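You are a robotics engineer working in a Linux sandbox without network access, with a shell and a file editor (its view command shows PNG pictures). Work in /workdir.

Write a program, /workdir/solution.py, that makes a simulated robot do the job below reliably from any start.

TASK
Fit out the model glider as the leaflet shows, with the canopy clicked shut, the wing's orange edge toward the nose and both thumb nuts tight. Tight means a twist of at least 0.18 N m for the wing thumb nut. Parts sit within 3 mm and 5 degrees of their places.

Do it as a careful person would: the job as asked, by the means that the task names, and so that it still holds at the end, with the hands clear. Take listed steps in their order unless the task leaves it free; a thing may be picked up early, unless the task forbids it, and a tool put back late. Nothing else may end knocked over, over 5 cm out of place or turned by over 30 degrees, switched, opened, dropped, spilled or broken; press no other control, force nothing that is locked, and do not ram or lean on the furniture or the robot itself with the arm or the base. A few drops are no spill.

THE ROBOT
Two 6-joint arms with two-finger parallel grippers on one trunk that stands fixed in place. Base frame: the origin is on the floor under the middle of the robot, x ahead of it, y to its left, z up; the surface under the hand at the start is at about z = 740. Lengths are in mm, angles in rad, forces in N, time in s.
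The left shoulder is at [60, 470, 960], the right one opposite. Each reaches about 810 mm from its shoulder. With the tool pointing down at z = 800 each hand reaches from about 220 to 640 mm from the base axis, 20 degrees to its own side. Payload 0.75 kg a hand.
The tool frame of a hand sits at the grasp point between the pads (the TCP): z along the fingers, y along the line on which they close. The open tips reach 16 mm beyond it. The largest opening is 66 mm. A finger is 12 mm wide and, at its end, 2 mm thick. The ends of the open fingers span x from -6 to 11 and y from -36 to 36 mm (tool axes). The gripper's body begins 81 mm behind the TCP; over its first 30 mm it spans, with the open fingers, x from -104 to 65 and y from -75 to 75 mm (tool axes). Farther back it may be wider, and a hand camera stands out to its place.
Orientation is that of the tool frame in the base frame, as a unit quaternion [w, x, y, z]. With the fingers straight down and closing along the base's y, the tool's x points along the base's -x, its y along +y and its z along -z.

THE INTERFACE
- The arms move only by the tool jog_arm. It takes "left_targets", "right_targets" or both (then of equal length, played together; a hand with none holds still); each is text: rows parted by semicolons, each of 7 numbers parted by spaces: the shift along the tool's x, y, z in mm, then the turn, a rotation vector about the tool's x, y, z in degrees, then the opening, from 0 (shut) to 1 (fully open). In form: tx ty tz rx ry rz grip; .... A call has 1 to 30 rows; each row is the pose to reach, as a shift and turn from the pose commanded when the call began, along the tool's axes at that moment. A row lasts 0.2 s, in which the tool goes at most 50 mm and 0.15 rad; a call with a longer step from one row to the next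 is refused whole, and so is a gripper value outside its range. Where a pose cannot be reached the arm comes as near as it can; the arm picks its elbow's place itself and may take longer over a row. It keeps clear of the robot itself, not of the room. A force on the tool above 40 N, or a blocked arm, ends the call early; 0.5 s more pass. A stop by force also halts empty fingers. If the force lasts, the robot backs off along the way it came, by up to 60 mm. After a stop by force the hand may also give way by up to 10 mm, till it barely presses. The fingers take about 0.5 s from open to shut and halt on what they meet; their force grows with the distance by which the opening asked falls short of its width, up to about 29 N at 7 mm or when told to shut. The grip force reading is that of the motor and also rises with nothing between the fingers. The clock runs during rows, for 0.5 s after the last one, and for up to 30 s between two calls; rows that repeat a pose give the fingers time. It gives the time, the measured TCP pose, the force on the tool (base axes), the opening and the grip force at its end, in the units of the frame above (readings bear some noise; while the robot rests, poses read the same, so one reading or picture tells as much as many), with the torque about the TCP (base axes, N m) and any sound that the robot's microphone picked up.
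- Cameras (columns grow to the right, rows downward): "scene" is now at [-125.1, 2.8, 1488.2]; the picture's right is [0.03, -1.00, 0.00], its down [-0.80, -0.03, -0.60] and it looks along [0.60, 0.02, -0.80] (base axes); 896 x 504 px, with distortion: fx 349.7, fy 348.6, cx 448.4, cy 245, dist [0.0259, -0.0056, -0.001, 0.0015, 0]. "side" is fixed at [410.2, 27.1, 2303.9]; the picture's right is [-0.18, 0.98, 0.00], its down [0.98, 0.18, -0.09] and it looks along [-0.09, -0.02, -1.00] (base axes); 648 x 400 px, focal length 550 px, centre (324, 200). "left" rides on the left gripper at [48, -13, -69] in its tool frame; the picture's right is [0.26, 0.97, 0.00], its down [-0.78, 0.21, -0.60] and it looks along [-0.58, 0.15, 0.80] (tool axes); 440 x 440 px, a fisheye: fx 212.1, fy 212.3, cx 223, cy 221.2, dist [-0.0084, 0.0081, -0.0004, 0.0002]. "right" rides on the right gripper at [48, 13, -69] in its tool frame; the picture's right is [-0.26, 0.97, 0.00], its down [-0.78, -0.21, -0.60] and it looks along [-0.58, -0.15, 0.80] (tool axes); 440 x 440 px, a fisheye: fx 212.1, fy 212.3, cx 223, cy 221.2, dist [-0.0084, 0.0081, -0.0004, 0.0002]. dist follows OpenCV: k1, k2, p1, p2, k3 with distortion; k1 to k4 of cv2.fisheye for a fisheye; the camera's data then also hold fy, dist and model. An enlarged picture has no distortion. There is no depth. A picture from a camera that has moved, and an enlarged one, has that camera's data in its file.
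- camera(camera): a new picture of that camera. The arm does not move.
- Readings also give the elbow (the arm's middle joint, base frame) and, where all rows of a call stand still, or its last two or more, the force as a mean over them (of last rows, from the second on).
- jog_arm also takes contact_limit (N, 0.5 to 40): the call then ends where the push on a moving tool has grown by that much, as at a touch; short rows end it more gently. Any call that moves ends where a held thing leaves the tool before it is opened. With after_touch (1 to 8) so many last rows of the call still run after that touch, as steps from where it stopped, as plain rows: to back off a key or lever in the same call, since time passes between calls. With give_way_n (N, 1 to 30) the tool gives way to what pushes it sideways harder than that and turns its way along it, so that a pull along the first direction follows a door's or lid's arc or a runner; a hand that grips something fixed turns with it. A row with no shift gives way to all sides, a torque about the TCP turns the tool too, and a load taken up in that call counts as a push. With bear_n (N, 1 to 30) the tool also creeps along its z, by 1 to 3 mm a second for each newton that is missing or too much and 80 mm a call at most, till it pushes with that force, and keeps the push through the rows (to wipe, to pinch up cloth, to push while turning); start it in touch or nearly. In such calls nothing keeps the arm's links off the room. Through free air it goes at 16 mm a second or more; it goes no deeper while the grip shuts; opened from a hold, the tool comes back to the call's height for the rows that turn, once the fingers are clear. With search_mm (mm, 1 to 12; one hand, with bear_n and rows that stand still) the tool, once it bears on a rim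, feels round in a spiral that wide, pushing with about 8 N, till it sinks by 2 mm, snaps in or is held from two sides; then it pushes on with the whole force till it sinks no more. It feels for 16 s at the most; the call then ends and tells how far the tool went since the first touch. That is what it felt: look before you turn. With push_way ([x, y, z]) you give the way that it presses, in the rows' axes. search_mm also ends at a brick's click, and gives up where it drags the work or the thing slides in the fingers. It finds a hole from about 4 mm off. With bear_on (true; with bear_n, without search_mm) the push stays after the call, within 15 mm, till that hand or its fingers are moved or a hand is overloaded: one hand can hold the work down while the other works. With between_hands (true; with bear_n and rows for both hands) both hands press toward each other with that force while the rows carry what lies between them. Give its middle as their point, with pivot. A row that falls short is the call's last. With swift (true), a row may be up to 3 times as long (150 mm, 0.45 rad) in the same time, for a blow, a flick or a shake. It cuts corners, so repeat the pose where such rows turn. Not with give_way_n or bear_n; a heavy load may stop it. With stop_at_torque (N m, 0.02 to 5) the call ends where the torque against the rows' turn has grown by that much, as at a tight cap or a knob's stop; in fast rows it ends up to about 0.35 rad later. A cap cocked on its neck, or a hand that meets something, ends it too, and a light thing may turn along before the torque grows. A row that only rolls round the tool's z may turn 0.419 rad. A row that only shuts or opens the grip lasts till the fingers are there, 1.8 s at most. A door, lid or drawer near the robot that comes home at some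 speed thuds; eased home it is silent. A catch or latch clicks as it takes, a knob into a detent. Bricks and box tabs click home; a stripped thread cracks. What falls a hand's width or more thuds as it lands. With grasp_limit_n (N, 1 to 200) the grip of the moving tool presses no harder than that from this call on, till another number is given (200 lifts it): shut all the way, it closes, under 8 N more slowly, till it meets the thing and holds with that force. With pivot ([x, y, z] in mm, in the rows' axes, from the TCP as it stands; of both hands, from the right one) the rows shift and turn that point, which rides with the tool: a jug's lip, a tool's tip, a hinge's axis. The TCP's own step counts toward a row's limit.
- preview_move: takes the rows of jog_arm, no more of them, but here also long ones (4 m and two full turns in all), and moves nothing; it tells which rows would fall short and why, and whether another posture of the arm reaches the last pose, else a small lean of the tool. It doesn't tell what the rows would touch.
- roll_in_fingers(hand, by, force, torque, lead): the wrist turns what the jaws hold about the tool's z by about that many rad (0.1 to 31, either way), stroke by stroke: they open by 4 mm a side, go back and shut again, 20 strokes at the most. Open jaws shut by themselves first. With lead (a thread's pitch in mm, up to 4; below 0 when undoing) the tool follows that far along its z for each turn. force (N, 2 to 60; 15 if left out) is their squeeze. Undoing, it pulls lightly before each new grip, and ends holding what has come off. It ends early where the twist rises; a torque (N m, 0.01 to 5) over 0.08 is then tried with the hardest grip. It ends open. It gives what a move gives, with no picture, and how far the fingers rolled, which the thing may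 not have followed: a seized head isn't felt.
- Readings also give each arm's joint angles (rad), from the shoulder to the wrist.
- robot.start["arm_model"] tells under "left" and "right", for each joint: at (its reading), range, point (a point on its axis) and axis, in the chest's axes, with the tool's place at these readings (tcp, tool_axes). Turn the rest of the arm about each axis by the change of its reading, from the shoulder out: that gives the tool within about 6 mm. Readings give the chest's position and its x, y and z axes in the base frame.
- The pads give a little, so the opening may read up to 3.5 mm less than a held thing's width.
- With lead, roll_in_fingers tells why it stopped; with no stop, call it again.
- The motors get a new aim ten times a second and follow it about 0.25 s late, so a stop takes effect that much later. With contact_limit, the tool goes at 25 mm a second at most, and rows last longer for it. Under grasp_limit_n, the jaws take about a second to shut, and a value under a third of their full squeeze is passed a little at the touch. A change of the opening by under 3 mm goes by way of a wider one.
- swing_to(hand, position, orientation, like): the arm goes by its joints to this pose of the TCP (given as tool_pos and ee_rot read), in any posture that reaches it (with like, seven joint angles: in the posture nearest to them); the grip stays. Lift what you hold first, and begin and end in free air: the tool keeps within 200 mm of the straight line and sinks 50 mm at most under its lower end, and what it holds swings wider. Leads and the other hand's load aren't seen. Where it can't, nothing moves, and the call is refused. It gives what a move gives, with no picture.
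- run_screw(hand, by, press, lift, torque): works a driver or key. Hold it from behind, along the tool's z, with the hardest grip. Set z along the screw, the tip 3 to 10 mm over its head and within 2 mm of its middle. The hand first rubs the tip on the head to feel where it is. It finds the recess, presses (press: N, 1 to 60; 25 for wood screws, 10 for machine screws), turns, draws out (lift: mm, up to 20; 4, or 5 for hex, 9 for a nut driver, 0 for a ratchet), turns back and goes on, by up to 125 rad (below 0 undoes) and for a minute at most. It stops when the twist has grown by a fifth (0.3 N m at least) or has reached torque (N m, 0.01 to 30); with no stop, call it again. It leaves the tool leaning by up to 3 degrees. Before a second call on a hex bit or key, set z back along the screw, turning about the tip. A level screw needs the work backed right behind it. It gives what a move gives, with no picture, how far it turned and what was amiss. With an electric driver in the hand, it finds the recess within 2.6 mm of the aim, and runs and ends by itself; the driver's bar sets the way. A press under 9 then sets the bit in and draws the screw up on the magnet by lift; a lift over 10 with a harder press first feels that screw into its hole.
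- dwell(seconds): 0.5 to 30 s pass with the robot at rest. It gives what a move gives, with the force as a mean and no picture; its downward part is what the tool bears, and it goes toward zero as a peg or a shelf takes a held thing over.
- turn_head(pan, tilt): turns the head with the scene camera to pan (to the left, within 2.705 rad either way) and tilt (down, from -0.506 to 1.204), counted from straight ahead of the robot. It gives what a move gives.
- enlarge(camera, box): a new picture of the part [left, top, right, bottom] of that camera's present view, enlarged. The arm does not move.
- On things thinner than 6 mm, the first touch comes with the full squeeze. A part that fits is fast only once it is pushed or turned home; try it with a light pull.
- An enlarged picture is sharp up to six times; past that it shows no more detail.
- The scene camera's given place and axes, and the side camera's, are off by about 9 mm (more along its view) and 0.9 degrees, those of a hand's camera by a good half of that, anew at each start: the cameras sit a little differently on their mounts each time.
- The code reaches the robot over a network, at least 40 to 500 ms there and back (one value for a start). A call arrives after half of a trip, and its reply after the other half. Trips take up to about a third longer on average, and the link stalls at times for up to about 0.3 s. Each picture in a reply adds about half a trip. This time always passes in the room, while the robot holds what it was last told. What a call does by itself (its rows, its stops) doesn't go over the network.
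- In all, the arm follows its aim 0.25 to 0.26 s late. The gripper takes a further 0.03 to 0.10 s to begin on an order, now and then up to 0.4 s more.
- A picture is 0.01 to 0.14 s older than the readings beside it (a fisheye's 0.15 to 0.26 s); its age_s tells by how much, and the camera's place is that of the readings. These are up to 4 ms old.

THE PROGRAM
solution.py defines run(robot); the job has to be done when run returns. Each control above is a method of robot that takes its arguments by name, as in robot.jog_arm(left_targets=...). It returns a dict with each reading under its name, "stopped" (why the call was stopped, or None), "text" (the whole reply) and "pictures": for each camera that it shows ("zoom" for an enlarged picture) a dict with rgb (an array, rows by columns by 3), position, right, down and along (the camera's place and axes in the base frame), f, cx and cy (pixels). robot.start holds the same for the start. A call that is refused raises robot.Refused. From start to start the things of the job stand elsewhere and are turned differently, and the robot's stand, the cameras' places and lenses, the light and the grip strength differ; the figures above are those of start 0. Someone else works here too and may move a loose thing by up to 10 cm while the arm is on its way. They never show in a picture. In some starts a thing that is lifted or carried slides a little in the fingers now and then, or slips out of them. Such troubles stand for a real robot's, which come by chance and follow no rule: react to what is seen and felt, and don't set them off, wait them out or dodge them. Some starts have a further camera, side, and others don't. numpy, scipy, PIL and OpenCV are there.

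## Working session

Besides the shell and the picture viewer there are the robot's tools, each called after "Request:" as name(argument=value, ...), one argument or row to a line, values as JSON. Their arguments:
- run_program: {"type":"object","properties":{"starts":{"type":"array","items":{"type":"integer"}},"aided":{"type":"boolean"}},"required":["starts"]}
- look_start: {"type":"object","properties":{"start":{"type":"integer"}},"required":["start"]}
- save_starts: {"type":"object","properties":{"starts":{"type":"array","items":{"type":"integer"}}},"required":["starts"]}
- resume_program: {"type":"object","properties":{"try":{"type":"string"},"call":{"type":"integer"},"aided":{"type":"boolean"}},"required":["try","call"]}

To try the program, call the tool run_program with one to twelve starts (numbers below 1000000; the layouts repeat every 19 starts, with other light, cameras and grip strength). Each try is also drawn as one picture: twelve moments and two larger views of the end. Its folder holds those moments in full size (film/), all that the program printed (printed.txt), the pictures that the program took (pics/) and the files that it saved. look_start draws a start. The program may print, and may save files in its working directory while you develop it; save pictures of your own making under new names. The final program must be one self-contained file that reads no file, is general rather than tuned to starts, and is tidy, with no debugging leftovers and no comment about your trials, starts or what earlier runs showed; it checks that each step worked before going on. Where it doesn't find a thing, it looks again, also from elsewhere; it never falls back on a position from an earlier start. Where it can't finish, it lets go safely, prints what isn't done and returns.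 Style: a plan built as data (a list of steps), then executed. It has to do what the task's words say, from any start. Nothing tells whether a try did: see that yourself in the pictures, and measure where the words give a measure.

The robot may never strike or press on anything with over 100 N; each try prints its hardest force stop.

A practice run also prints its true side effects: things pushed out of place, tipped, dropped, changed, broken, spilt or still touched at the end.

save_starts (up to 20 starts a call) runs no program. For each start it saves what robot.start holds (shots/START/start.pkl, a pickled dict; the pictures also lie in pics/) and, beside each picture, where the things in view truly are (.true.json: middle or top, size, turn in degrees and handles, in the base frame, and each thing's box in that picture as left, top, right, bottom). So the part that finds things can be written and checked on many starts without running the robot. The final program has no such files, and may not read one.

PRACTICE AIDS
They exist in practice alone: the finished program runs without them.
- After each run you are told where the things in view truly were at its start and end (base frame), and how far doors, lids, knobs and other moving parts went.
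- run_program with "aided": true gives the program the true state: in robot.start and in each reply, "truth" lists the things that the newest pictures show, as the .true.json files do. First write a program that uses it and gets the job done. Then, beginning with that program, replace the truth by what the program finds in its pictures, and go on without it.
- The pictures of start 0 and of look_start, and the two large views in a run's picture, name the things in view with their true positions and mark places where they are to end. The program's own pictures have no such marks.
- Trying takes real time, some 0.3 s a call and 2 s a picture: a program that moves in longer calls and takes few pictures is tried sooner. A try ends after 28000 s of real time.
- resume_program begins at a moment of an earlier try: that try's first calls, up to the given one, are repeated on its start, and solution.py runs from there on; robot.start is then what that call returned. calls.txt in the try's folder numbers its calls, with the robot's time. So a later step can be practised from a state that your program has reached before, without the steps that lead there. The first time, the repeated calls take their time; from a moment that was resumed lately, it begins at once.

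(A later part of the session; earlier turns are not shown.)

```bash
cd /workdir; ls; ls src dev w | head -150; wc -l src/*.py
```

```text
dev
pics
runs
shots
solution.py
src
start0
w
dev:
ba.py
base.py
build.py
draw.py
e1.py
e2.py
e3.py
e4.py
e5.py
e6.py
e7.py
e8.py
fing.py
geo.py
harness.py
kin0.py
ld.py
lg.sh
lib.py
mock.py
mont.py
par0.py
plot.py
replay.py
t1.py
t2.py
vis0.py
wrap_old.py

src:
a_geometry.py
b_models.py
c_vision.py
d_arm.py
e_parts.py
f_world.py
h_routes.py
i_finding.py
j_skills.py
k_nuts.py
l_plan.py

w:
a1.py
a2.py
all.png
an1.py
an2.py
an3.py
an4.py
an5.py
an6.py
an7.py
an8.py
b2.py
b3.py
ba.pkl
ba2.pkl
ba3.pkl
c1.py
cams.pkl
ch.py
chain.py
f1.py
f2.py
h1.py
j1.py
j2.py
j3.py
j4.py
j5.py
j6.py
k1.py
m.png
m2.png
m_hover.png
m_survey.png
o1.txt
o2.txt
p1.py
q1.py
q2.py
r1.py
r2.py
r3.py
r4.py
room.py
src_old
   220 src/a_geometry.py
   114 src/b_models.py
   315 src/c_vision.py
   303 src/d_arm.py
   185 src/e_parts.py
   178 src/f_world.py
   144 src/h_routes.py
   257 src/i_finding.py
   327 src/j_skills.py
    25 src/k_nuts.py
    33 src/l_plan.py
  2101 total
```

```bash
cd /workdir; cat src/a_geometry.py src/b_models.py
```

```text
"""Fits out the model glider as the leaflet shows.

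The kit, its parts and the grippers are described as convex solids. Fitting their edges to the
pictures tells where the parts lie, how they sit in the fingers and where the hands truly are.
Lengths are in mm. The kit frame has its origin in the middle of the board's top, x away from the
robot, y toward the glider's nose and z up.
"""
import itertools
import re
from collections import namedtuple

import cv2
import numpy as np
from scipy.linalg import block_diag
from scipy.spatial import ConvexHull, KDTree
from scipy.spatial.transform import Rotation

X, Y, Z = np.eye(3)
DEG = np.pi / 180


# ---------------------------------------------------------------- rigid motions

def skew(v):
    return np.array([[0, -v[2], v[1]], [v[2], 0, -v[0]], [-v[1], v[0], 0.0]])


def rotation(vector):
    return cv2.Rodrigues(np.asarray(vector, float))[0]


def rotvec(R):
    return Rotation.from_matrix(R[:3, :3]).as_rotvec()


def pose(R=None, p=(0, 0, 0)):
    T = np.eye(4)
    if R is not None:
        T[:3, :3] = R[:3, :3]
    T[:3, 3] = p
    return T


def shift(*p):
    return pose(None, np.ravel(p))


def turn(axis, angle):
    return pose(rotation(np.asarray(axis, float) * angle))


def inverse(T):
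    return pose(T[:3, :3].T, -T[:3, :3].T @ T[:3, 3])


def apply(T, points):
    return np.asarray(points, float) @ T[:3, :3].T + T[:3, 3]


def nudge(T, twist):
    """T shifted by twist[:3] and turned about its own origin by twist[3:], in the outer axes."""
    return pose(rotation(twist[3:]) @ T[:3, :3], T[:3, 3] + twist[:3])


def twist_between(A, B):
    """The twist that nudges A onto B."""
    return np.r_[B[:3, 3] - A[:3, 3], rotvec(B[:3, :3] @ A[:3, :3].T)]


def raised(T, by):
    return shift(0, 0, by) @ T


def unit(v):
    return v / np.maximum(np.linalg.norm(v, axis=-1, keepdims=True), 1e-12)


def angle_between(a, b):
    return float(np.arccos(np.clip(unit(a) @ unit(b), -1, 1)))


def swing_onto(a, b):
    """The least rotation that takes direction a to direction b."""
    axis = np.cross(a, b)
    if np.linalg.norm(axis) < 1e-9:
        axis = np.cross(a, np.eye(3)[np.argmin(np.abs(a))])
    return rotation(unit(axis) * angle_between(a, b))


def wrap(angle, period=2 * np.pi):
    return (angle + period / 2) % period - period / 2


# ---------------------------------------------------------------- solids

def rounded(corners, radius, steps=3):
    """Outline of a convex polygon (anticlockwise) with its corners rounded."""
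    corners = np.asarray(corners, float)
    radii = np.broadcast_to(radius, len(corners))
    outline = []
    for before, here, after, r in zip(np.roll(corners, 1, 0), corners, np.roll(corners, -1, 0), radii):
        a, b = unit(here - before), unit(after - here)
        start = np.arctan2(-a[0], a[1])
        bend = wrap(np.arctan2(-b[0], b[1]) - start)
        centre = here + unit(b - a) * r / np.cos(bend / 2)
        angles = start + bend * np.linspace(0, 1, steps + 1 if r else 1)
        outline += list(centre + r * np.c_[np.cos(angles), np.sin(angles)])
    return np.array(outline)


def inset(outline, by):
    a = unit(outline - np.roll(outline, 1, 0))
    b = np.roll(a, -1, 0)
    inward = np.c_[-(a + b)[:, 1], (a + b)[:, 0]] / (1 + (a * b).sum(1, keepdims=True))
    return outline + by * inward


def slab(outline, z0, z1, below=0.0, above=0.0):
    """Corners of a prism whose lower and upper edges are rounded."""
    def levels(z, r, inward):
        angles = np.array([0, 0.5, 1] if r else [0]) * np.pi / 2
        return [(z + inward * r * (1 - np.sin(t)), r * (1 - np.cos(t))) for t in angles]
    outline = np.asarray(outline, float)
    return np.vstack([np.c_[inset(outline, by), np.full(len(outline), z)]
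                      for z, by in levels(z0, below, 1) + levels(z1, above, -1)])


def rectangle(x0, x1, y0, y1):
    return np.array([(x0, y0), (x1, y0), (x1, y1), (x0, y1)], float)


def box(x0, x1, y0, y1, z0, z1, radius=0.0):
    if not radius:
        return slab(rectangle(x0, x1, y0, y1), z0, z1)
    return slab(rounded(rectangle(x0, x1, y0, y1), radius * 1.01, 2), z0, z1, radius, radius)


def lathe(profile, at=(0, 0, 0), axis=Z, sides=20):
    """Corners of a convex body of revolution, from (height, radius) pairs."""
    angles = np.arange(sides) * 2 * np.pi / sides
    points = np.vstack([np.c_[r * np.cos(angles), r * np.sin(angles), np.full(sides, h)] for h, r in profile])
    return points @ swing_onto(Z, axis).T + at


def disc(at, radius):
    return lathe([(-0.3, radius), (0.05, radius)], at, sides=16)


class Solid:
    """A convex solid of one material."""

    def __init__(self, material, corners):
        self.material = material
        self.corners = np.asarray(corners, float)
        self.hull = ConvexHull(self.corners)
        self.planes = self.hull.equations[np.unique(self.hull.equations.round(4) + 0.0, axis=0, return_index=True)[1]]
        self.middle = (self.corners.min(0) + self.corners.max(0)) / 2
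        self.radius = np.linalg.norm(self.corners - self.middle, axis=1).max()

    def top(self, T, x, y):
        """The solid's height over points of the level plane when it is at a pose; very low beside it."""
        planes = self.planes @ inverse(T)
        rise = np.where(np.abs(planes[:, 2]) < 1e-4, 1e-4, planes[:, 2])
        level = -(x[..., None] * planes[:, 0] + y[..., None] * planes[:, 1] + planes[:, 3]) / rise
        top, bottom = level[..., rise > 0].min(-1), level[..., rise < 0].max(-1)
        return np.where(top >= bottom, top, -1e3)

    def edges(self):
        """Yields both ends of each edge and the normals of the faces beside it."""
        normals = self.hull.equations[:, :3]
        for face, (ends, others) in enumerate(zip(self.hull.simplices, self.hull.neighbors)):
            for k, other in enumerate(others):
                if face < other and normals[face] @ normals[other] < 0.99999:
                    yield ends[k - 1], ends[k - 2], normals[face], normals[other]


class Shape:
    """A rigid set of solids, with its edges cut into short pieces. In truth they are rounded by the fillet."""

    def __init__(self, *solids, fillet=0.0):
        self.fillet = fillet
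        self.solids = [Solid(material, corners) for material, corners in solids]
        self.corners = np.vstack([s.corners for s in self.solids])
        self.middles = np.array([s.middle for s in self.solids])
        self.radii = np.array([s.radius for s in self.solids])
        pieces, normals, first = [], [], 0
        for number, solid in enumerate(self.solids):
            for i, j, one, other in solid.edges():
                count = int(np.linalg.norm(solid.corners[i] - solid.corners[j]) / 15) + 1
                for k in range(count):
                    pieces.append((number, first + i, first + j, k / count, (k + 1) / count))
                    normals.append((one, other))
            first += len(solid.corners)
        pieces = np.array(pieces)
        self.edge_solid = pieces[:, 0].astype(int)
        self.edge_ends = pieces[:, 1:3].astype(int)
        self.edge_span = pieces[:, 3:]
        self.edge_normals = np.array(normals)
        self.edge_sharp = (self.edge_normals[:, 0] * self.edge_normals[:, 1]).sum(1) < np.cos(55 * DEG)

    def along_edges(self, pieces, fraction):
        a, b = self.corners[self.edge_ends[pieces].T]
        low, high = self.edge_span[pieces].T
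        return a + (b - a) * (low + (high - low) * fraction)[:, None]

    def depth_inside(self, points, margin):
        """How deep the deepest of the points lies in the shape grown by margin."""
        deepest = 0.0
        near = np.linalg.norm(points[:, None] - self.middles, axis=2) < self.radii + margin
        for k in np.flatnonzero(near.any(0)):
            planes = self.solids[k].planes
            deepest = max(deepest, margin - (points[near[:, k]] @ planes[:, :3].T + planes[:, 3]).max(1).min())
        return deepest


class Body:
    """A shape at a pose. Bodies that are only masks hide others and are not fitted themselves."""

    def __init__(self, shape, T, mask=False):
        self.shape, self.T, self.mask = shape, T, mask
# ---------------------------------------------------------------- the kit and the hands

COLOURS = dict(wood=(200, 160, 100), table=(150, 143, 136), white=(220, 215, 205), grey=(70, 70, 70),
               black=(35, 33, 32), hole=(25, 22, 20), finger=(22, 20, 18), orange=(205, 90, 30),
               red=(170, 35, 30), blue=(55, 85, 160), green=(50, 120, 65), gold=(200, 165, 75), steel=(128, 124, 116))
FISHEYE_FIELD = 1.06
TABLE_HEIGHT = 740
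BOARD_HALF = np.array([135, 430])
BOARD_THICKNESS = 12

TABLE = Shape(("table", box(-400, 400, -700, 700, -40, -BOARD_THICKNESS - 0.01)))
BOARD = Shape(
    ("wood", box(-135, 135, -429.5, 429.5, -BOARD_THICKNESS, 0, 1.5)),
    *[("black", box(-128, -72, y - 5, y + 5, 0, 10, 1)) for y in (-110, 110)],
    *[("black", box(x - 5, x + 5, -295, -245, 0, 10, 1)) for x in (0, 80)],
    ("grey", box(-110, -70, -410, -310, 0, 10)),
    *[("hole", disc((-90, y, 10), 5.1)) for y in (-390, -330)],
    ("black", box(75, 105, 310, 322, 0, 50, 1.5)),
    ("steel", lathe([(322, 5.5), (344, 5.5)], (90, 0, 34), Y, 12)))

# The platform that the robot stands on, in the base frame.
PLATFORM = Shape(("grey", box(-400, 174, -600, 600, TABLE_HEIGHT, 835)))

DECK = 75
AXIS = 57.7


def below_deck(corners):
    return np.minimum(corners, (np.inf, np.inf, DECK - 0.3))


FUSELAGE = Shape(
    ("grey", box(-45, 45, -70, 110, 0, 14, 1.5)),
    ("black", box(-6, 6, -5, 50, 14, 40, 1)),
    ("white", below_deck(lathe([(-30, 23.8), (153.5, 23.8), (172, 16.1)], (0, 0, AXIS), Y, 32))),
    ("white", below_deck(np.vstack([lathe([(-30, 23)], (0, 0, AXIS), Y), lathe([(-84, 10)], (0, 0, 63), Y)]))),
    ("white", np.vstack([lathe([(-84, 10)], (0, 0, 63), Y), lathe([(-180, 8)], (0, 0, 64), Y)])),
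    ("steel", lathe([(172, 6), (195, 6), (196, 5)], (0, 0, AXIS), Y)),
    ("white", box(-21.5, 21.5, 30, 152, DECK - 8, DECK - 0.2)),
    *[("white", box(x, x + 3, 41, 148, DECK - 0.2, 82.8)) for x in (-16.5, 13.5)],
    *[("white", box(-13.5, 13.5, y, y + 3, DECK - 0.2, 82.8)) for y in (41, 73, 117, 145)],
    ("white", box(-46, 46, -34, 24, 69, DECK, 1.5)),
    *[("steel", lathe([(DECK, 3), (98, 3), (99, 2)], (x, -5, 0), sides=12)) for x in (-30, 30)],
    ("white", box(-14, 14, -178, -128, 68, DECK, 1.5)),
    *[("steel", lathe([(DECK, 2.5), (94, 2.5), (95, 1.5)], (0, y, 0), sides=12)) for y in (-165, -141)])

WING = Shape(
    ("white", slab(rounded([(-60, -28.2), (60, -28.2), (180, -12.3), (180, 28), (-180, 28), (-180, -12.3)],
                           [0, 0, 11.6, 18.8, 18.8, 11.6]), 0, 9, 2.9, 2.9)),
    ("orange", box(-157.5, 157.5, 19, 28.3, -0.3, 9.3, 2)),
    *[("orange", box(x, x + 24, -15, 21, 8, 9.2)) for x in (-132, 108)],
    *[("hole", disc((x, 0, 9), 3.3)) for x in (-30, 30)],
    *[("hole", disc((x, 8, 9), 4.2)) for x in (-152, 152)])
TAILPLANE = Shape(
    ("white", slab(rounded(rectangle(-65, 65, -23, 23), 11.6), 0, 8, 2.4, 2.4)),
    *[("hole", disc((0, y, z), 2.6)) for y in (-12, 12) for z in (0.25, 8)])
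FIN = Shape(
    ("orange", box(-6.4, 6.4, -23, 23, 0, 13.5)),
    ("orange", slab(rounded([(-23, 12.5), (23, 12.5), (-6, 75), (-30, 75)], [0, 0, 3.6, 3.6]),
                    -3.2, 3.2, 1.5, 1.5)[:, [2, 0, 1]]))
NOSE = Shape(
    ("orange", lathe([(0, 16.1), (16.4, 16.1), (26, 15.3), (36, 12.9), (45, 8.6), (51.4, 2.8)], sides=24)),
    ("hole", disc((0, 0, 0.25), 6.3)))
CANOPY = Shape(("black", slab(rounded(rectangle(-20, 20, -57, 57), 8.5), 0, 32, 0, 7)))
NUT = Shape(
    ("red", lathe([(5, 12.9), (15, 12.9)], sides=24)),
    ("red", lathe([(0, 7), (5, 7)], sides=12)),
    *[("hole", disc((0, 0, z), 3.2)) for z in (0.25, 15)])
SENSOR = Shape(
    ("steel", lathe([(0, 3), (1, 4), (8, 4)], sides=12)),
    ("steel", lathe([(8, 9.8), (20, 9.8)], sides=6)),
    ("steel", lathe([(20, 8), (29, 8), (30, 7)], sides=16)),
    ("green", lathe([(22, 8.15), (27.5, 8.15)], sides=16)),
    ("brass", lathe([(30, 3), (36, 3)], sides=12)))


def block(material, length):
    return Shape((material, box(-13, 13, -length / 2, length / 2, 0, 24)), fillet=1.1)


# A hand's pose is that of the point midway between its fingertips, with the tool's axes.
TIP = shift(3.6, 0, 15)


def frustum(near, far):
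    """Corners between two cross-sections of a finger, each as (x0, x1, y0, y1, z) in the tool frame."""
    return np.array([(x, y, s[4]) for s in (near, far) for x in s[:2] for y in s[2:4]]) - TIP[:3, 3]


FINGER = frustum((-1.3, 8.6, 0, 1.6, 16), (-20.4, 18.5, 5.2, 24, -35))
KNUCKLE = frustum((-20.5, 18.6, 5.1, 24.1, -34), (-30, 32, 6, 29, -48)), frustum((-30, 32, 6, 29, -48), (-27, 27, 7, 29, -81))


def finger_pair(gap, *solids):
    return Shape(*[("finger", (corners + (0, gap / 2, 0)) * (1, side, 1)) for corners in solids for side in (-1, 1)])


def skin(corners, spacing):
    """Points on the surface of a solid with eight corners that are ordered like those of a frustum."""
    c = np.reshape(corners, (2, 2, 2, 3))
    counts = [int(np.linalg.norm(np.diff(c, axis=k), axis=-1).max() / spacing) + 2 for k in range(3)]
    grid = np.stack(np.meshgrid(*[np.linspace(0, 1, n) for n in counts], indexing="ij"), -1).reshape(-1, 3)
    a, b, d = (np.c_[1 - t, t] for t in grid[((grid == 0) | (grid == 1)).any(1)].T)
    return np.einsum("ni,nj,nk,ijkc->nc", a, b, d, c)


FINGER_SKIN = skin(frustum((-1.3, 8.6, 0, 1.6, 16), (-8.8, 12.5, 2, 10.4, -4)), 5)
SHANK_SKIN = np.vstack([skin(frustum((-8.8, 12.5, 2, 10.4, -4), (-20.4, 18.5, 5.2, 24, -35)), 10),
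                        skin(KNUCKLE[1], 14)])
BODY_SKIN = np.vstack([skin(frustum((-30, 30, -75, 75, -79), (-38, 38, -75, 75, -115)), 20),
                       skin(frustum((44, 67, -24, 24, -66), (44, 69, -24, 24, -92)), 20),
                       skin(frustum((-108, -68, -23, 23, -96), (-122, -40, -23, 23, -145)), 20),
                       skin(frustum((-45, 35, -35, 35, -130), (-45, 45, -40, 40, -235)), 30)])
BACKDROP = Shape(("table", box(-900, 900, -900, 900, 150, 160)))
```

```bash
cd /workdir; cat src/c_vision.py
```

```text
# ---------------------------------------------------------------- pictures

CHANNELS = np.array([[0.33, 0.34, 0.33], [0.9, -0.9, 0.0], [0.0, 0.9, -0.9]], np.float32)


class View:
    """A picture with its lens and the camera's pose in the kit frame."""

    def __init__(self, picture, T=None):
        self.rgb = picture["rgb"]
        self.given = pose(Rotation.from_matrix(np.c_[picture["right"], picture["down"], picture["along"]]).as_matrix(),
                          picture["position"])
        self.T = self.given if T is None else T
        self.focal = np.array([picture["f"], picture.get("fy", picture["f"])], float)
        self.centre = np.array([picture["cx"], picture["cy"]], float) - 0.5
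        self.model = picture.get("model")
        self.dist = np.array(picture.get("dist", [0] * 5), float)
        self.size = np.array(self.rgb.shape[1::-1])
        self.signal = cv2.GaussianBlur(self.rgb.astype(np.float32) @ CHANNELS.T, (0, 0), 0.6)
        self.masks = []

    def pixels(self, points):
        """Pixels of points that are given in the camera's frame."""
        k = self.dist
        if self.model == "fisheye":
            r = np.maximum(np.hypot(points[:, 0], points[:, 1]), 1e-9)
            t = np.arctan2(r, points[:, 2])
            flat = points[:, :2] * (t * np.polyval([k[3], k[2], k[1], k[0], 1], np.minimum(t * t, 2)) / r)[:, None]
        else:
            x, y = np.clip(points[:, :2] / np.maximum(points[:, 2:], 1e-3), -2, 2).T
            r2 = x * x + y * y
            radial = 1 + r2 * (k[0] + r2 * (k[1] + r2 * k[4]))
            flat = np.c_[x * radial + 2 * k[2] * x * y + k[3] * (r2 + 2 * x * x),
                         y * radial + 2 * k[3] * x * y + k[2] * (r2 + 2 * y * y)]
        return flat * self.focal + self.centre

    def project(self, points):
        return self.pixels(apply(inverse(self.T), np.atleast_2d(points)))

    def scale(self, points):
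        """Pixels per mm at points of the kit frame."""
        points = apply(inverse(self.T), np.atleast_2d(points))
        distance = np.linalg.norm(points, axis=1)
        return self.focal[0] / distance * (1 if self.model == "fisheye" else (distance / np.maximum(points[:, 2], 1)) ** 1.5)

    def rays(self, pixels):
        """Unit directions through pixels, in the kit frame."""
        pixels = np.atleast_2d(pixels).astype(float)
        flat = (pixels - self.centre) / self.focal
        for _ in range(4):
            if self.model == "fisheye":
                t = np.maximum(np.linalg.norm(flat, axis=1, keepdims=True), 1e-9)
                ahead = np.c_[flat * np.sin(t) / t, np.cos(t)]
            else:
                ahead = unit(np.c_[flat, np.ones(len(flat))])
            flat = flat + (pixels - self.pixels(ahead)) / self.focal
        return ahead @ self.T[:3, :3].T

    def at_height(self, pixels, z):
        """Where the rays through pixels meet a level plane."""
        rays = self.rays(pixels)
        return self.T[:3, 3] + rays * ((z - self.T[2, 3]) / np.minimum(rays[:, 2], -1e-3))[:, None]

    def shows(self, pixels, margin=3):
        inside = ((pixels > margin) & (pixels < self.size - 1 - margin)).all(1)
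        if self.model == "fisheye":
            inside &= np.linalg.norm((pixels - self.centre) / self.focal, axis=1) < FISHEYE_FIELD
        return inside

    def faces(self, points, margin=3):
        """Which points of the kit frame lie within the picture."""
        return self.shows(self.project(points), margin) & ((np.atleast_2d(points) - self.T[:3, 3]) @ self.T[:3, 2] > 10)

    def read(self, image, pixels):
        pixels = np.asarray(pixels, np.float32)
        grid = pixels if pixels.ndim == 3 else pixels[None]
        values = cv2.remap(image, grid[..., 0], grid[..., 1], cv2.INTER_LINEAR, borderMode=cv2.BORDER_REPLICATE)
        return values if pixels.ndim == 3 else values[0]


Hits = namedtuple("Hits", "depth body solid colour normal")


def cast(eye, rays, bodies):
    """What each ray from the eye meets first. A body number of -1 stands for nothing."""
    count = len(rays)
    hits = Hits(np.full(count, 1e5), np.full(count, -1), np.full(count, -1), np.full((count, 3), np.nan), np.zeros((count, 3)))
    for number, body in enumerate(bodies):
        origin, ways = apply(inverse(body.T), eye), rays @ body.T[:3, :3]
        toward = body.shape.middles - origin
        ahead = ways @ toward.T
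        near = ((toward ** 2).sum(1) - ahead ** 2 < body.shape.radii ** 2) & (ahead > -body.shape.radii)
        for k in np.flatnonzero(near.any(0)):
            solid, which = body.shape.solids[k], np.flatnonzero(near[:, k])
            slope = ways[which] @ solid.planes[:, :3].T + 1e-12
            reach = -(solid.planes[:, :3] @ origin + solid.planes[:, 3]) / slope
            entries = np.where(slope < 0, reach, -np.inf)
            face = entries.argmax(1)
            enter = entries[np.arange(len(which)), face]
            met = (enter > 0) & (enter < np.where(slope > 0, reach, np.inf).min(1)) & (enter < hits.depth[which])
            which = which[met]
            hits.depth[which], hits.body[which], hits.solid[which] = enter[met], number, k
            hits.colour[which] = COLOURS.get(solid.material, np.nan)
            hits.normal[which] = solid.planes[face[met], :3] @ body.T[:3, :3].T
    return hits


class Edges:
    """Points on the edges of one body that a view should show, and the edges found near them."""

    def __init__(self, view, body, bodies, most=400, spacing=3.0):
        self.view, self.body = view, body
        shape = body.shape
        everything = np.arange(len(shape.edge_solid))
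        to_camera = inverse(view.T) @ body.T
        eye = inverse(to_camera)[:3, 3]
        starts, ends = shape.along_edges(everything, 0.0), shape.along_edges(everything, 1.0)
        facing = np.einsum("nij,nj->ni", shape.edge_normals, eye - starts) > 0
        pieces = np.flatnonzero((facing[:, 0] != facing[:, 1]) | (facing.all(1) & shape.edge_sharp))
        a, b = (view.pixels(apply(to_camera, p[pieces])) for p in (starts, ends))
        lengths = np.linalg.norm(b - a, axis=1) * (view.shows(a) | view.shows(b) | view.shows((a + b) / 2))
        total = np.r_[0, np.cumsum(lengths)]
        marks = np.arange(spacing / 2, total[-1], max(spacing, total[-1] / (2 * most)))
        k = np.searchsorted(total, marks) - 1
        self.pieces, self.fraction = pieces[k], (marks - total[k]) / lengths[k]
        self.points = shape.along_edges(self.pieces, self.fraction)
        tangent = unit(ends - starts)[self.pieces]
        self.uv = view.pixels(apply(to_camera, self.points))
        self.tangent = unit(view.pixels(apply(to_camera, self.points + 0.1 * tangent)) - self.uv)
        self.across = self.tangent[:, ::-1] * (1, -1)
        self.range = np.linalg.norm(self.points - eye, axis=1)
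        self.contrast = np.zeros((len(marks), 3))
        self.keep(view.shows(self.uv))
        if len(self.uv):
            self.keep_visible(bodies)
        self.keep(np.linspace(0, len(self.uv) - 1, min(most, len(self.uv))).astype(int))
        # On a rounded edge the outline runs where the line of sight grazes it; a crease is blurred.
        normals, outline = shape.edge_normals[self.pieces], ~facing[self.pieces].all(1)
        middle = normals.sum(1) / (1 + (normals[:, 0] * normals[:, 1]).sum(1, keepdims=True) + 1e-6)
        grazing = np.cross(unit(ends - starts)[self.pieces], self.points - eye)
        outward = np.where(outline[:, None], grazing * (grazing * middle).sum(1, keepdims=True), middle)
        self.points = self.points + shape.fillet * (unit(outward) - middle)
        self.uv = view.pixels(apply(to_camera, self.points))
        self.noise = np.hypot(0.8, np.where(outline, 0.35, 0.35 + 0.3 * shape.fillet) * view.scale(apply(body.T, self.points)))

    def keep(self, which):
        for name in ("pieces", "fraction", "points", "uv", "tangent", "across", "range", "contrast"):
            setattr(self, name, getattr(self, name)[which])

    def keep_visible(self, bodies):
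        """Keeps the points that nothing hides and that have unlike surfaces on their two sides."""
        view, count = self.view, len(self.uv)
        sides = np.vstack([self.uv + 0.8 * self.across, self.uv - 0.8 * self.across, self.uv])
        hits = cast(view.T[:3, 3], view.rays(sides), bodies)
        depth, body, solid, colour, normal = (h.reshape(3, count, *h.shape[1:]) for h in hits)
        own = (body[:2] == bodies.index(self.body)) & (solid[:2] == self.body.shape.edge_solid[self.pieces])
        masked = np.array([b.mask for b in bodies] + [False])[body].any(0)
        lit = np.nan_to_num(colour[:2]) * (0.8 + 0.2 * normal[:2, :, 2:])
        self.contrast = np.where(np.isnan(colour[:2]).any(0), 0, lit[0] - lit[1]) @ CHANNELS.T
        # Steel mirrors its surroundings, so there is no telling how bright it is.
        self.contrast[(colour[:2] == COLOURS["steel"]).all(2).any(0), 0] = 0
        unlike = (~(colour[0] == colour[1]).all(1) & ((solid[0] != solid[1]) | (body[0] != body[1]))
                  | ((normal[0] * normal[1]).sum(1) < 0.7) | (np.abs(depth[0] - depth[1]) > 4))
        dark = (colour[:2].max(2) < 60).all(0)
        self.keep(own.any(0) & ~masked & ~dark & unlike & (depth[2] > self.range - 0.7))

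    def search(self, reach):
        """Finds up to four steps in the picture across each point, within reach pixels."""
        offsets = np.arange(-reach - 1.0, reach + 1.1, 0.5)
        line = self.uv[:, None] + self.across[:, None] * offsets[:, None]
        profile = sum(self.view.read(self.view.signal, line + s * self.tangent[:, None]) for s in (-1.3, 0, 1.3)) / 3
        slope = profile[:, 2:] - profile[:, :-2]
        size = np.linalg.norm(slope, axis=2)
        expected = np.linalg.norm(self.contrast, axis=1, keepdims=True)
        agreement = np.einsum("nkc,nc->nk", unit(slope), unit(self.contrast))
        merit = np.where(expected > 45, np.clip(0.4 + agreement, 0, 1), 0.8) * size
        left, mid, right = size[:, :-2], size[:, 1:-1], size[:, 2:]
        merit = np.where((mid >= left) & (mid > right), merit[:, 1:-1], 0)
        place = offsets[2:-2] + 0.25 * np.clip((right - left) / np.maximum(2 * mid - left - right, 1e-6), -1, 1)
        best = np.argsort(-merit, axis=1)[:, :4]
        merit = np.take_along_axis(merit, best, 1)
        strength = merit ** 2 / (merit ** 2 + np.maximum(5, 0.08 * expected) ** 2) * (merit / (merit[:, :1] + 1e-6)) ** 0.25
        return np.take_along_axis(place, best, 1), np.where(merit > 2.5, strength, 0) * np.where(expected > 45, 1, 0.8)

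    def slopes(self, unknowns):
        """How the points move across their edges, in pixels, with the twist of each unknown."""
        points = apply(self.body.T, self.points)
        moves = np.stack([((self.view.project(points + 0.05 * axis) - self.uv) * self.across).sum(1) for axis in (X, Y, Z)], 1) / 0.05
        return np.hstack([((self.body in u.things) - (self.view in u.things))
                          * np.c_[moves, np.cross(points - u.things[0].T[:3, 3], moves)] for u in unknowns])

    def matches(self):
        """For each point, how well it lies on an edge of the picture."""
        if not len(self.uv):
            return np.zeros(0)
        found, strength = self.search(3)
        return (strength / (1 + (found / (1.5 * self.noise[:, None])) ** 2) ** 2).max(1)

    def support(self):
        """The share of the expected edges that the picture shows."""
        weights = np.where(np.linalg.norm(self.contrast, axis=1) > 45, 1, 0.5)
        return float(self.matches() @ weights / max(weights.sum(), 10))


class Gradients:
    """A blurred map of the edges in a view, over which the outline of a body can be slid."""

    def __init__(self, view, cell):
        self.view = view
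        blurred = cv2.GaussianBlur(view.signal, (0, 0), 0.6 * cell)
        self.maps = [cv2.Sobel(blurred, cv2.CV_32F, *order) * (cell / 4) for order in ((1, 0), (0, 1))]
        self.offsets = cell * np.mgrid[-12:13, -12:13].reshape(2, -1).T

    def slide(self, edges):
        """How well the edges match at best, and the offset in pixels at which they do."""
        if len(edges.uv) < 10:
            return 0.0, np.zeros(2)
        slopes = np.stack([self.view.read(m, edges.uv[:, None] + self.offsets) for m in self.maps], 1)
        across, along = (np.einsum("na,nakc->nkc", np.float32(way), slopes) for way in (edges.across, edges.tangent))
        clear = np.linalg.norm(edges.contrast, axis=1) > 45
        agreement = np.einsum("nkc,nc->nk", unit(across), np.float32(unit(edges.contrast)))
        strength, aside = (across ** 2).sum(2), (along ** 2).sum(2)
        merit = strength / (strength + 8 * aside + 12 ** 2) * np.where(clear[:, None], np.clip(0.4 + agreement, 0, 1), 1)
        scores = np.average(merit, 0, np.where(clear, 1, 0.5))
        return float(scores.max()), self.offsets[scores.argmax()]


Unknown = namedtuple("Unknown", "things prior information")


def spread(shift_mm, turn_deg, axes=np.eye(3)):
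    """The information matrix of a pose that is known to about so many mm and degrees along given axes."""
    both = np.kron(np.eye(2), axes[:3, :3])
    return both @ np.diag(np.r_[np.broadcast_to(shift_mm, 3), np.broadcast_to(turn_deg, 3) * DEG] ** -2.0) @ both.T


def unknown(things, information):
    """Views or bodies that move as one, expected where the first of them is now."""
    return Unknown(things, things[0].T.copy(), information)


class Matching:
    """The task of laying edge points on the edges found near them, linear in the twists of the unknowns.

    Priors have long tails, so that a clear picture can overrule them.
    """
    OVERLAP = 4.0

    def __init__(self, edges, unknowns, reach):
        self.reach = reach
        self.found, self.strength = (np.vstack(a).astype(np.float32) for a in zip(*(e.search(reach) for e in edges)))
        self.slopes = np.vstack([e.slopes(unknowns) for e in edges])
        self.noise = np.concatenate([e.noise for e in edges]).astype(np.float32)
        self.home = np.concatenate([twist_between(u.things[0].T, u.prior) for u in unknowns])
        self.information = block_diag(*[u.information for u in unknowns])

    def nearest(self, steps, tolerance, some=slice(None)):
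        """For each step and point: the distance to the likeliest edge, its closeness, and its worth."""
        apart = self.found[some] - (steps @ self.slopes[some].T).astype(np.float32)[..., None]
        closeness = 1 / (1 + (apart / np.maximum(tolerance, self.noise[some])[:, None]) ** 2)
        worth = self.strength[some] * closeness
        best = worth.argmax(2)[..., None]
        return [np.take_along_axis(a, best, 2)[..., 0] for a in (apart, closeness, worth)]

    def surprise(self, steps):
        away = steps - self.home
        return (away @ self.information * away).reshape(len(steps), -1, 6).sum(2)

    def score(self, steps, tolerance, some=slice(None)):
        worth = self.nearest(steps, tolerance, some)[2].mean(1) * len(self.noise) / (2 * self.OVERLAP)
        return worth - 5 * np.log1p(self.surprise(steps) / 4).sum(1)

    def starts(self, count):
        """The best of many random steps that keep the points within reach."""
        random = np.random.default_rng(0)
        within = self.slopes.T @ self.slopes / len(self.slopes) / (0.6 * self.reach) ** 2
        steps = np.vstack([random.standard_normal((400, len(within))) @ np.linalg.cholesky(np.linalg.inv(self.information / wide + within)).T
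                           for wide in (1, 3, 9)])
        some = slice(None, None, len(self.noise) // 200 + 1)
        return steps[np.argsort(-self.score(steps, self.reach / 5, some))[:count]]

    def solve(self, tries):
        """The best twists of the unknowns, and the information that the edges give about them."""
        steps = np.zeros((1, len(self.home)))
        if tries:
            steps = np.vstack([steps, self.starts(tries)])
        for tolerance in np.geomspace(max(self.reach / 4, 1.5), self.reach / 12, 7).astype(np.float32):
            apart, closeness, worth = self.nearest(steps, tolerance)
            weighted = self.slopes.T * (worth * closeness / np.maximum(tolerance, self.noise) ** 2 / self.OVERLAP)[:, None]
            seen = weighted @ self.slopes
            prior = self.information * np.repeat(np.minimum(1, 10 / (4 + self.surprise(steps))), 6, 1)[..., None]
            steps = steps + np.linalg.solve(seen + prior, weighted @ apart[..., None] + prior @ (self.home - steps)[..., None])[..., 0]
        best = self.score(steps, tolerance).argmax()
        return steps[best], seen[best]


def fit(sights, unknowns, reaches, tries=16):
    """Moves the unknowns till the bodies' edges lie on those in the pictures.

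    A sight is a view, the bodies whose edges count in it, and all bodies that may hide them.
    Returns the information that the pictures gave about the unknowns.
    """
    seen = np.zeros((6 * len(unknowns),) * 2)
    for reach in reaches:
        edges = [Edges(view, body, bodies) for view, counted, bodies in sights for body in counted]
        edges = [e for e in edges if len(e.uv)]
        if not edges:
            break
        step, seen = Matching(edges, unknowns, reach).solve(tries if reach > 4 else 0)
        for u, twist in zip(unknowns, step.reshape(-1, 6)):
            pivot = shift(u.things[0].T[:3, 3])
            motion = nudge(pivot, twist) @ inverse(pivot)
            for thing in u.things:
                thing.T = motion @ thing.T
    return seen
```

```bash
cd /workdir; cat src/d_arm.py
```

```text
# ---------------------------------------------------------------- arms

UPPER_ARM = np.array([59.55, 0, 300])
FOREARM = 300.0
WRIST_TO_TCP = 199.7
SHOULDER = {"left": np.array([60, 470, 960.0]), "right": np.array([60, -470, 960.0])}
JOINT_SIGNS = {"left": np.array([-1, 1, 1, -1, 1, -1]), "right": np.ones(6)}
# The elbow is kept bent and the wrist away from its singular posture, inside the joints' true ranges.
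JOINT_LOW = np.array([-1.3, -1.0, 0.5, -1.9, 0.35, -2.95])
JOINT_HIGH = np.array([1.7, 1.15, 2.55, 1.9, 2.12, 2.95])
# How far a joint sags, how far it trails a slow command because of friction, and how its moves scatter.
SAG = np.array([0, 20, 10, 0, 0, 0]) / 1000
TRAIL = np.array([5.5, 12, 6.5, 2, 1.5, 4]) / 1000
SCATTER = np.array([1.4, 2, 2.8, 1.8, 2.2, 2.5]) / 1000
# Joints that keep still best when their command is in the middle of the friction's dead band.
CENTRED = np.array([True, False, True, False, False, False])
JOINT_SETS = np.array(list(itertools.product((0, 1), repeat=6)))
FULL_GAP = 66.0


def spin(axis, angles):
    """Rotations about the y (1) or z (2) axis by an array of angles."""
    R = np.zeros(np.shape(angles) + (3, 3))
    i, j = (axis + 1) % 3, (axis + 2) % 3
    R[..., axis, axis] = 1
    R[..., i, i] = R[..., j, j] = np.cos(angles)
    R[..., j, i] = np.sin(angles)
    R[..., i, j] = -R[..., j, i]
    return R


def forward(side, joints):
    """TCP poses and elbow places in the base frame, for one set of joint angles or for many."""
    q = np.moveaxis(joints * JOINT_SIGNS[side], -1, 0)
    upper = spin(2, q[0]) @ spin(1, q[1])
    fore = upper @ spin(1, q[2])
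    elbow = SHOULDER[side] + upper @ UPPER_ARM
    T = np.zeros(q.shape[1:] + (4, 4))
    T[..., :3, :3] = fore @ spin(2, q[3]) @ spin(1, q[4]) @ spin(2, q[5])
    T[..., :3, 3] = elbow + FOREARM * fore[..., 2] + WRIST_TO_TCP * T[..., :3, 2]
    T[..., 3, 3] = 1
    return T, elbow


def backward(side, T):
    """Joint angles for TCP poses in the base frame. For poses out of reach the arm points at them."""
    x, y, z = np.moveaxis(T[..., :3, 3] - WRIST_TO_TCP * T[..., :3, 2] - SHOULDER[side], -1, 0)
    length, lead = np.linalg.norm(UPPER_ARM), np.arctan2(UPPER_ARM[0], UPPER_ARM[2])
    bend = np.arccos(np.clip((x * x + y * y + z * z - length ** 2 - FOREARM ** 2) / (2 * length * FOREARM), -1, 0.98))
    waist = np.arctan2(y, x)
    lift = np.arctan2(np.hypot(x, y), z) - np.arctan2(FOREARM * np.sin(bend), length + FOREARM * np.cos(bend))
    M = np.swapaxes(spin(2, waist) @ spin(1, lift + bend), -1, -2) @ T[..., :3, :3]
    wrist = np.arctan2(M[..., 1, 2], M[..., 0, 2]), np.arccos(np.clip(M[..., 2, 2], -1, 1)), np.arctan2(M[..., 2, 1], -M[..., 2, 0])
    return np.stack([waist, lift - lead, bend + lead, *wrist], -1) * JOINT_SIGNS[side]


def joint_room(joints):
    """How far, in rad, joint angles stay from the nearest limit."""
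    return np.minimum(joints - JOINT_LOW, JOINT_HIGH - joints).min(-1)


def screw(twist):
    return pose(rotation(twist[3:]), twist[:3])


class Calibration:
    """A Kalman filter over what stands between an arm's readings and its true pose in the kit frame.

    The state holds the base's error, the joints' offsets, their play at the present posture and the
    error of the camera's mount.
    """
    BASE, OFFSETS, PLAY, MOUNT = (slice(k, k + 6) for k in range(0, 24, 6))
    PLAY_SPREAD = np.array([1.2, 1.5, 2, 3, 3, 3]) / 1000

    def __init__(self, side, base, mount):
        self.side, self.first_base, self.mount = side, base, mount
        self.state = np.zeros(24)
        self.covariance = np.diag(np.r_[16, 16, 5, np.array([0.4, 0.4, 1.2, 1, 1.2, 1.2, 2.5, 2.5, 2.5]) * DEG,
                                        self.PLAY_SPREAD, 0.3, 0.3, 0.4, np.full(3, 0.35 * DEG)] ** 2)

    def base(self):
        return screw(self.state[self.BASE]) @ self.first_base

    def offsets(self):
        return self.state[self.OFFSETS] + self.state[self.PLAY]

    def hand(self, joints):
        return self.base() @ forward(self.side, joints + self.offsets())[0] @ TIP

    def joints(self, T):
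        return backward(self.side, inverse(self.base()) @ T @ inverse(TIP)) - self.offsets()

    def camera_in_hand(self):
        return screw(self.state[self.MOUNT]) @ self.mount

    def camera(self, joints):
        return self.hand(joints) @ self.camera_in_hand()

    def slopes(self, joints):
        here, state, columns = self.camera(joints), self.state, []
        for step in np.eye(24) * 1e-5:
            self.state = state + step
            columns.append(twist_between(here, self.camera(joints)) / 1e-5)
        self.state = state
        return np.array(columns).T

    def doubt(self, joints):
        """The covariance of the camera's pose."""
        J = self.slopes(joints)
        return J @ self.covariance @ J.T

    def moved(self, distance):
        """The play of the joints is drawn anew as they move by so many rad."""
        kept = np.ones(24)
        kept[self.PLAY] = np.exp(-0.03 - distance / 0.3)
        self.state = self.state * kept
        self.covariance = self.covariance * np.outer(kept, kept)
        self.covariance[self.PLAY, self.PLAY] += np.diag(self.PLAY_SPREAD ** 2 * (1 - kept[self.PLAY] ** 2))

    def learn(self, joints, camera, covariance):
        """Takes in where the camera was seen to be, as a fit that began from this filter's belief."""
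        change = twist_between(self.camera(joints), camera)
        self.covariance = self.covariance * max(1, (4 + change @ np.linalg.solve(self.doubt(joints), change)) / 10)
        for _ in range(2):
            J = self.slopes(joints)
            gain = self.covariance @ J.T @ np.linalg.inv(J @ self.covariance @ J.T)
            self.state = self.state + gain @ twist_between(self.camera(joints), camera)
        self.covariance = self.covariance - gain @ (J @ self.covariance @ J.T - covariance) @ gain.T


class Trouble(Exception):
    """Something went otherwise than planned."""


class Hand:
    """One arm with its gripper. Joint angles are as read; poses are true ones in the kit frame.

    The arm takes only moves relative to its last command, so the hand keeps a belief about that
    command, its aim, and corrects it whenever the readings show how far the joints trail.
    """

    def __init__(self, robot, side, sounds):
        self.robot, self.side, self.sounds = robot, side, sounds
        self.calibration = None
        self.holding = self.hold = None
        self.hold_support = self.held_gap = 0.0
        self.take_readings(robot.start)
        self.given_mount = inverse(self.read_pose) @ View(robot.start["pictures"][side]).given
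        self.set_lead(np.zeros(6))
        self.opening = FULL_GAP

    def take_readings(self, reply):
        def reading(name):
            return np.array(reply[f"{self.side}_{name}"], float)
        self.read_pose = pose(Rotation.from_quat(np.roll(reading("ee_rot"), -1)).as_matrix(), reading("tool_pos"))
        self.joints = np.delete(reading("joint angles"), 2)
        self.joints[:3] = backward(self.side, pose(forward(self.side, self.joints)[0], self.read_pose[:3, 3]))[:3]
        self.gap = float(reading("finger_gap"))
        self.force = reading("mean force" if f"{self.side}_mean force" in reply else "wrist_force")
        self.torque = reading("wrist_torque")

    def pose(self):
        return self.calibration.hand(self.joints)

    def held_pose(self):
        return self.pose() @ self.hold

    def as_read(self, way):
        """A direction of the kit frame in the base axes of the readings."""
        return self.read_pose[:3, :3] @ self.pose()[:3, :3].T @ way

    def resistance(self, way):
        """The force that the hand meets along a direction."""
        return float(-self.force @ self.as_read(way))

    def lead(self):
        return backward(self.side, self.aim) + SAG - self.joints

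    def set_lead(self, lead):
        self.aim = forward(self.side, self.joints - SAG + lead)[0]

    def note_trailing(self, planned, moved):
        """Corrects the aim after a move in free air, where the joints that moved trail as planned."""
        lead, followed = self.lead(), moved * np.sign(planned) > 0.0015
        expected = np.where(followed, planned, np.clip(lead, -TRAIL, TRAIL))
        trust = np.minimum(np.where(followed, 0.3, 0.6) + np.abs(moved).max() / 0.15, 1)
        self.set_lead(lead + trust * (expected - lead))

    def call(self, tool, **arguments):
        """Runs a tool that moves this arm. Returns why it was stopped, if it was."""
        before = self.joints
        reply = getattr(self.robot, tool)(**arguments)
        self.take_readings(reply)
        self.calibration.moved(np.abs(self.joints - before))
        self.sounds += re.findall(r"\w+", str(reply.get("heard", "")))
        if reply["stopped"] or tool != "jog_arm" or "bear_n" in arguments:
            self.set_lead(np.zeros(6))
        return reply["stopped"]

    def command(self, aims, opening=None, rest=0, **options):
        """Plays commanded TCP poses as rows. The grip changes with the first of them."""
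        self.opening = self.opening if opening is None else float(np.clip(opening, 0, FULL_GAP))
        aims = list(aims) + [aims[-1]] * rest
        for first in range(0, len(aims), 30):
            batch = aims[first:first + 30]
            stopped = self.jog([np.r_[D[:3, 3], rotvec(D)] for D in inverse(self.aim) @ batch], **options)
            if stopped:
                return stopped
        return None

    def jog(self, twists, **options):
        """Plays shifts and turns from the aim, along its own axes."""
        rows = [np.r_[twist[:3], twist[3:] / DEG, self.opening / FULL_GAP] for twist in twists]
        self.aim = self.aim @ screw(twists[-1])
        return self.call("jog_arm", **{f"{self.side}_targets": "; ".join(" ".join(f"{v:.3f}" for v in row) for row in rows)}, **options)

    def roll(self, angle, sink=0.0, step=0.25, **options):
        """Turns the hand about its own axis while it goes forward by sink."""
        shares = np.linspace(0, 1, min(int(abs(angle) / step) + 2, 30))[1:]
        return self.jog([np.array([0, 0, sink, 0, 0, angle]) * share for share in (*shares, 1)], **options)

    def roll_angle(self):
        return self.joints[5] * JOINT_SIGNS[self.side][5]

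    def rows_through(self, commands, step):
        """Evenly spaced poses along a path of joint angles, none too far from the one before."""
        marks = np.linspace(0, len(commands) - 1, 20 * (len(commands) - 1) + 1)
        fine = np.stack([np.interp(marks, np.arange(len(commands)), q) for q in np.transpose(commands)], 1)
        T = forward(self.side, fine)[0]
        turns = np.linalg.norm(np.diff(T[:, :3, :3], axis=0), axis=(1, 2)) / np.sqrt(2)
        effort = np.r_[0, np.cumsum(np.maximum(np.linalg.norm(np.diff(T[:, :3, 3], axis=0), axis=1) / step, turns / 0.135))]
        rows = np.linspace(0, effort[-1], int(effort[-1]) + 2)[1:]
        return list(forward(self.side, np.stack([np.interp(rows, effort, q) for q in fine.T], 1))[0])

    def follow(self, *legs, step=45.0, free=True, **options):
        """Goes along paths of joint angles, leading each joint by what it sags and trails."""
        rows, before, commands = [], self.joints, [backward(self.side, self.aim)]
        lead = np.clip(self.lead(), -TRAIL, TRAIL)
        for leg in legs:
            commands = commands[-1:]
            for after in leg:
                lead = np.where(np.abs(after - before) > 0.002, np.sign(after - before) * TRAIL * (1 if step < 10 else 0.8), lead)
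                commands += [before + 0.1 * (after - before) - SAG + lead, after - SAG + lead]
                before = after
            rows += self.rows_through(commands, step)
        start = self.joints
        stopped = self.command(rows, **options)
        if free and not stopped:
            moved = np.abs(self.joints - start)
            self.note_trailing(lead, np.sign(lead) * moved * (moved > 0.004))
        return stopped

    def line(self, start, end):
        """Joint angles along a straight line."""
        twist = twist_between(start, end)
        count = int(max(np.linalg.norm(twist[:3]) / 20, np.linalg.norm(twist[3:]) / 0.1)) + 1
        return self.calibration.joints(np.array([nudge(start, twist * (k + 1) / count) for k in range(count)]))

    def go(self, *targets, **options):
        legs = [self.line(a, b) for a, b in zip((self.pose(),) + targets, targets)]
        if joint_room(np.vstack(legs)).min() < -0.25:
            raise Trouble(f"the {self.side} hand can't reach that far")
        return self.follow(*legs, **options)

    def miss(self, target, way):
        """The twist to a target, weighted by what matters on a move along the way, and the weights."""
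        along = np.outer(way, way)
        weights = block_diag(np.eye(3) - 0.6 * along, (0.4 * np.eye(3) + 0.3 * along) / DEG)
        return weights @ twist_between(self.pose(), target), weights

    def creep(self, target, way=Z, free=True):
        """A small exact move. Joints whose scatter would do more harm than good stay still. Tells whether any moved."""
        miss, weights = self.miss(target, way)
        here, lead = self.pose(), self.lead()
        J = weights @ np.array([twist_between(here, T) for T in self.calibration.hand(self.joints + 1e-5 * np.eye(6))]).T / 1e-5
        changes = np.linalg.pinv(J * JOINT_SETS[:, None]) @ miss * JOINT_SETS
        doubts = (0.7 * SCATTER + 0.06 * np.abs(np.sign(changes) * TRAIL - lead) + 0.04 * np.abs(changes)) * JOINT_SETS
        change = changes[(((changes @ J.T - miss) ** 2).sum(1) + ((doubts * np.linalg.norm(J, axis=0)) ** 2).sum(1)).argmin()]
        if not change.any():
            return False
        start, lead = self.joints, np.where(change, np.sign(change) * TRAIL, lead * ~CENTRED)
        commands = [backward(self.side, self.aim), start + 0.2 * change - SAG + lead, start + change - SAG + lead]
        if not self.command(self.rows_through(commands, 3 if free else 2), rest=1 if free else 2) and free:
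            self.note_trailing(lead, (self.joints - start) * (change != 0))
        return True

    def settle(self, target, way=Z, within=0.8, tries=3):
        """Creeps on till the readings put the hand at the target."""
        for _ in range(tries):
            if np.linalg.norm(self.miss(target, way)[0]) < within or not self.creep(target, way):
                break

    def push(self, way, distance, **options):
        """Moves the command on along a direction, whatever the hand meets."""
        steps = np.linspace(0, distance, int(abs(distance) / 2) + 2)[1:]
        return self.command([shift(self.as_read(way) * s) @ self.aim for s in steps], rest=2, **options)

    def relax(self):
        """Takes the load off a hand that leans on something, without moving it."""
        self.command(self.rows_through([backward(self.side, self.aim), self.joints - SAG], 4), rest=1)

    def grip(self, opening, **options):
        return self.command([self.aim], opening=opening, **options)
```

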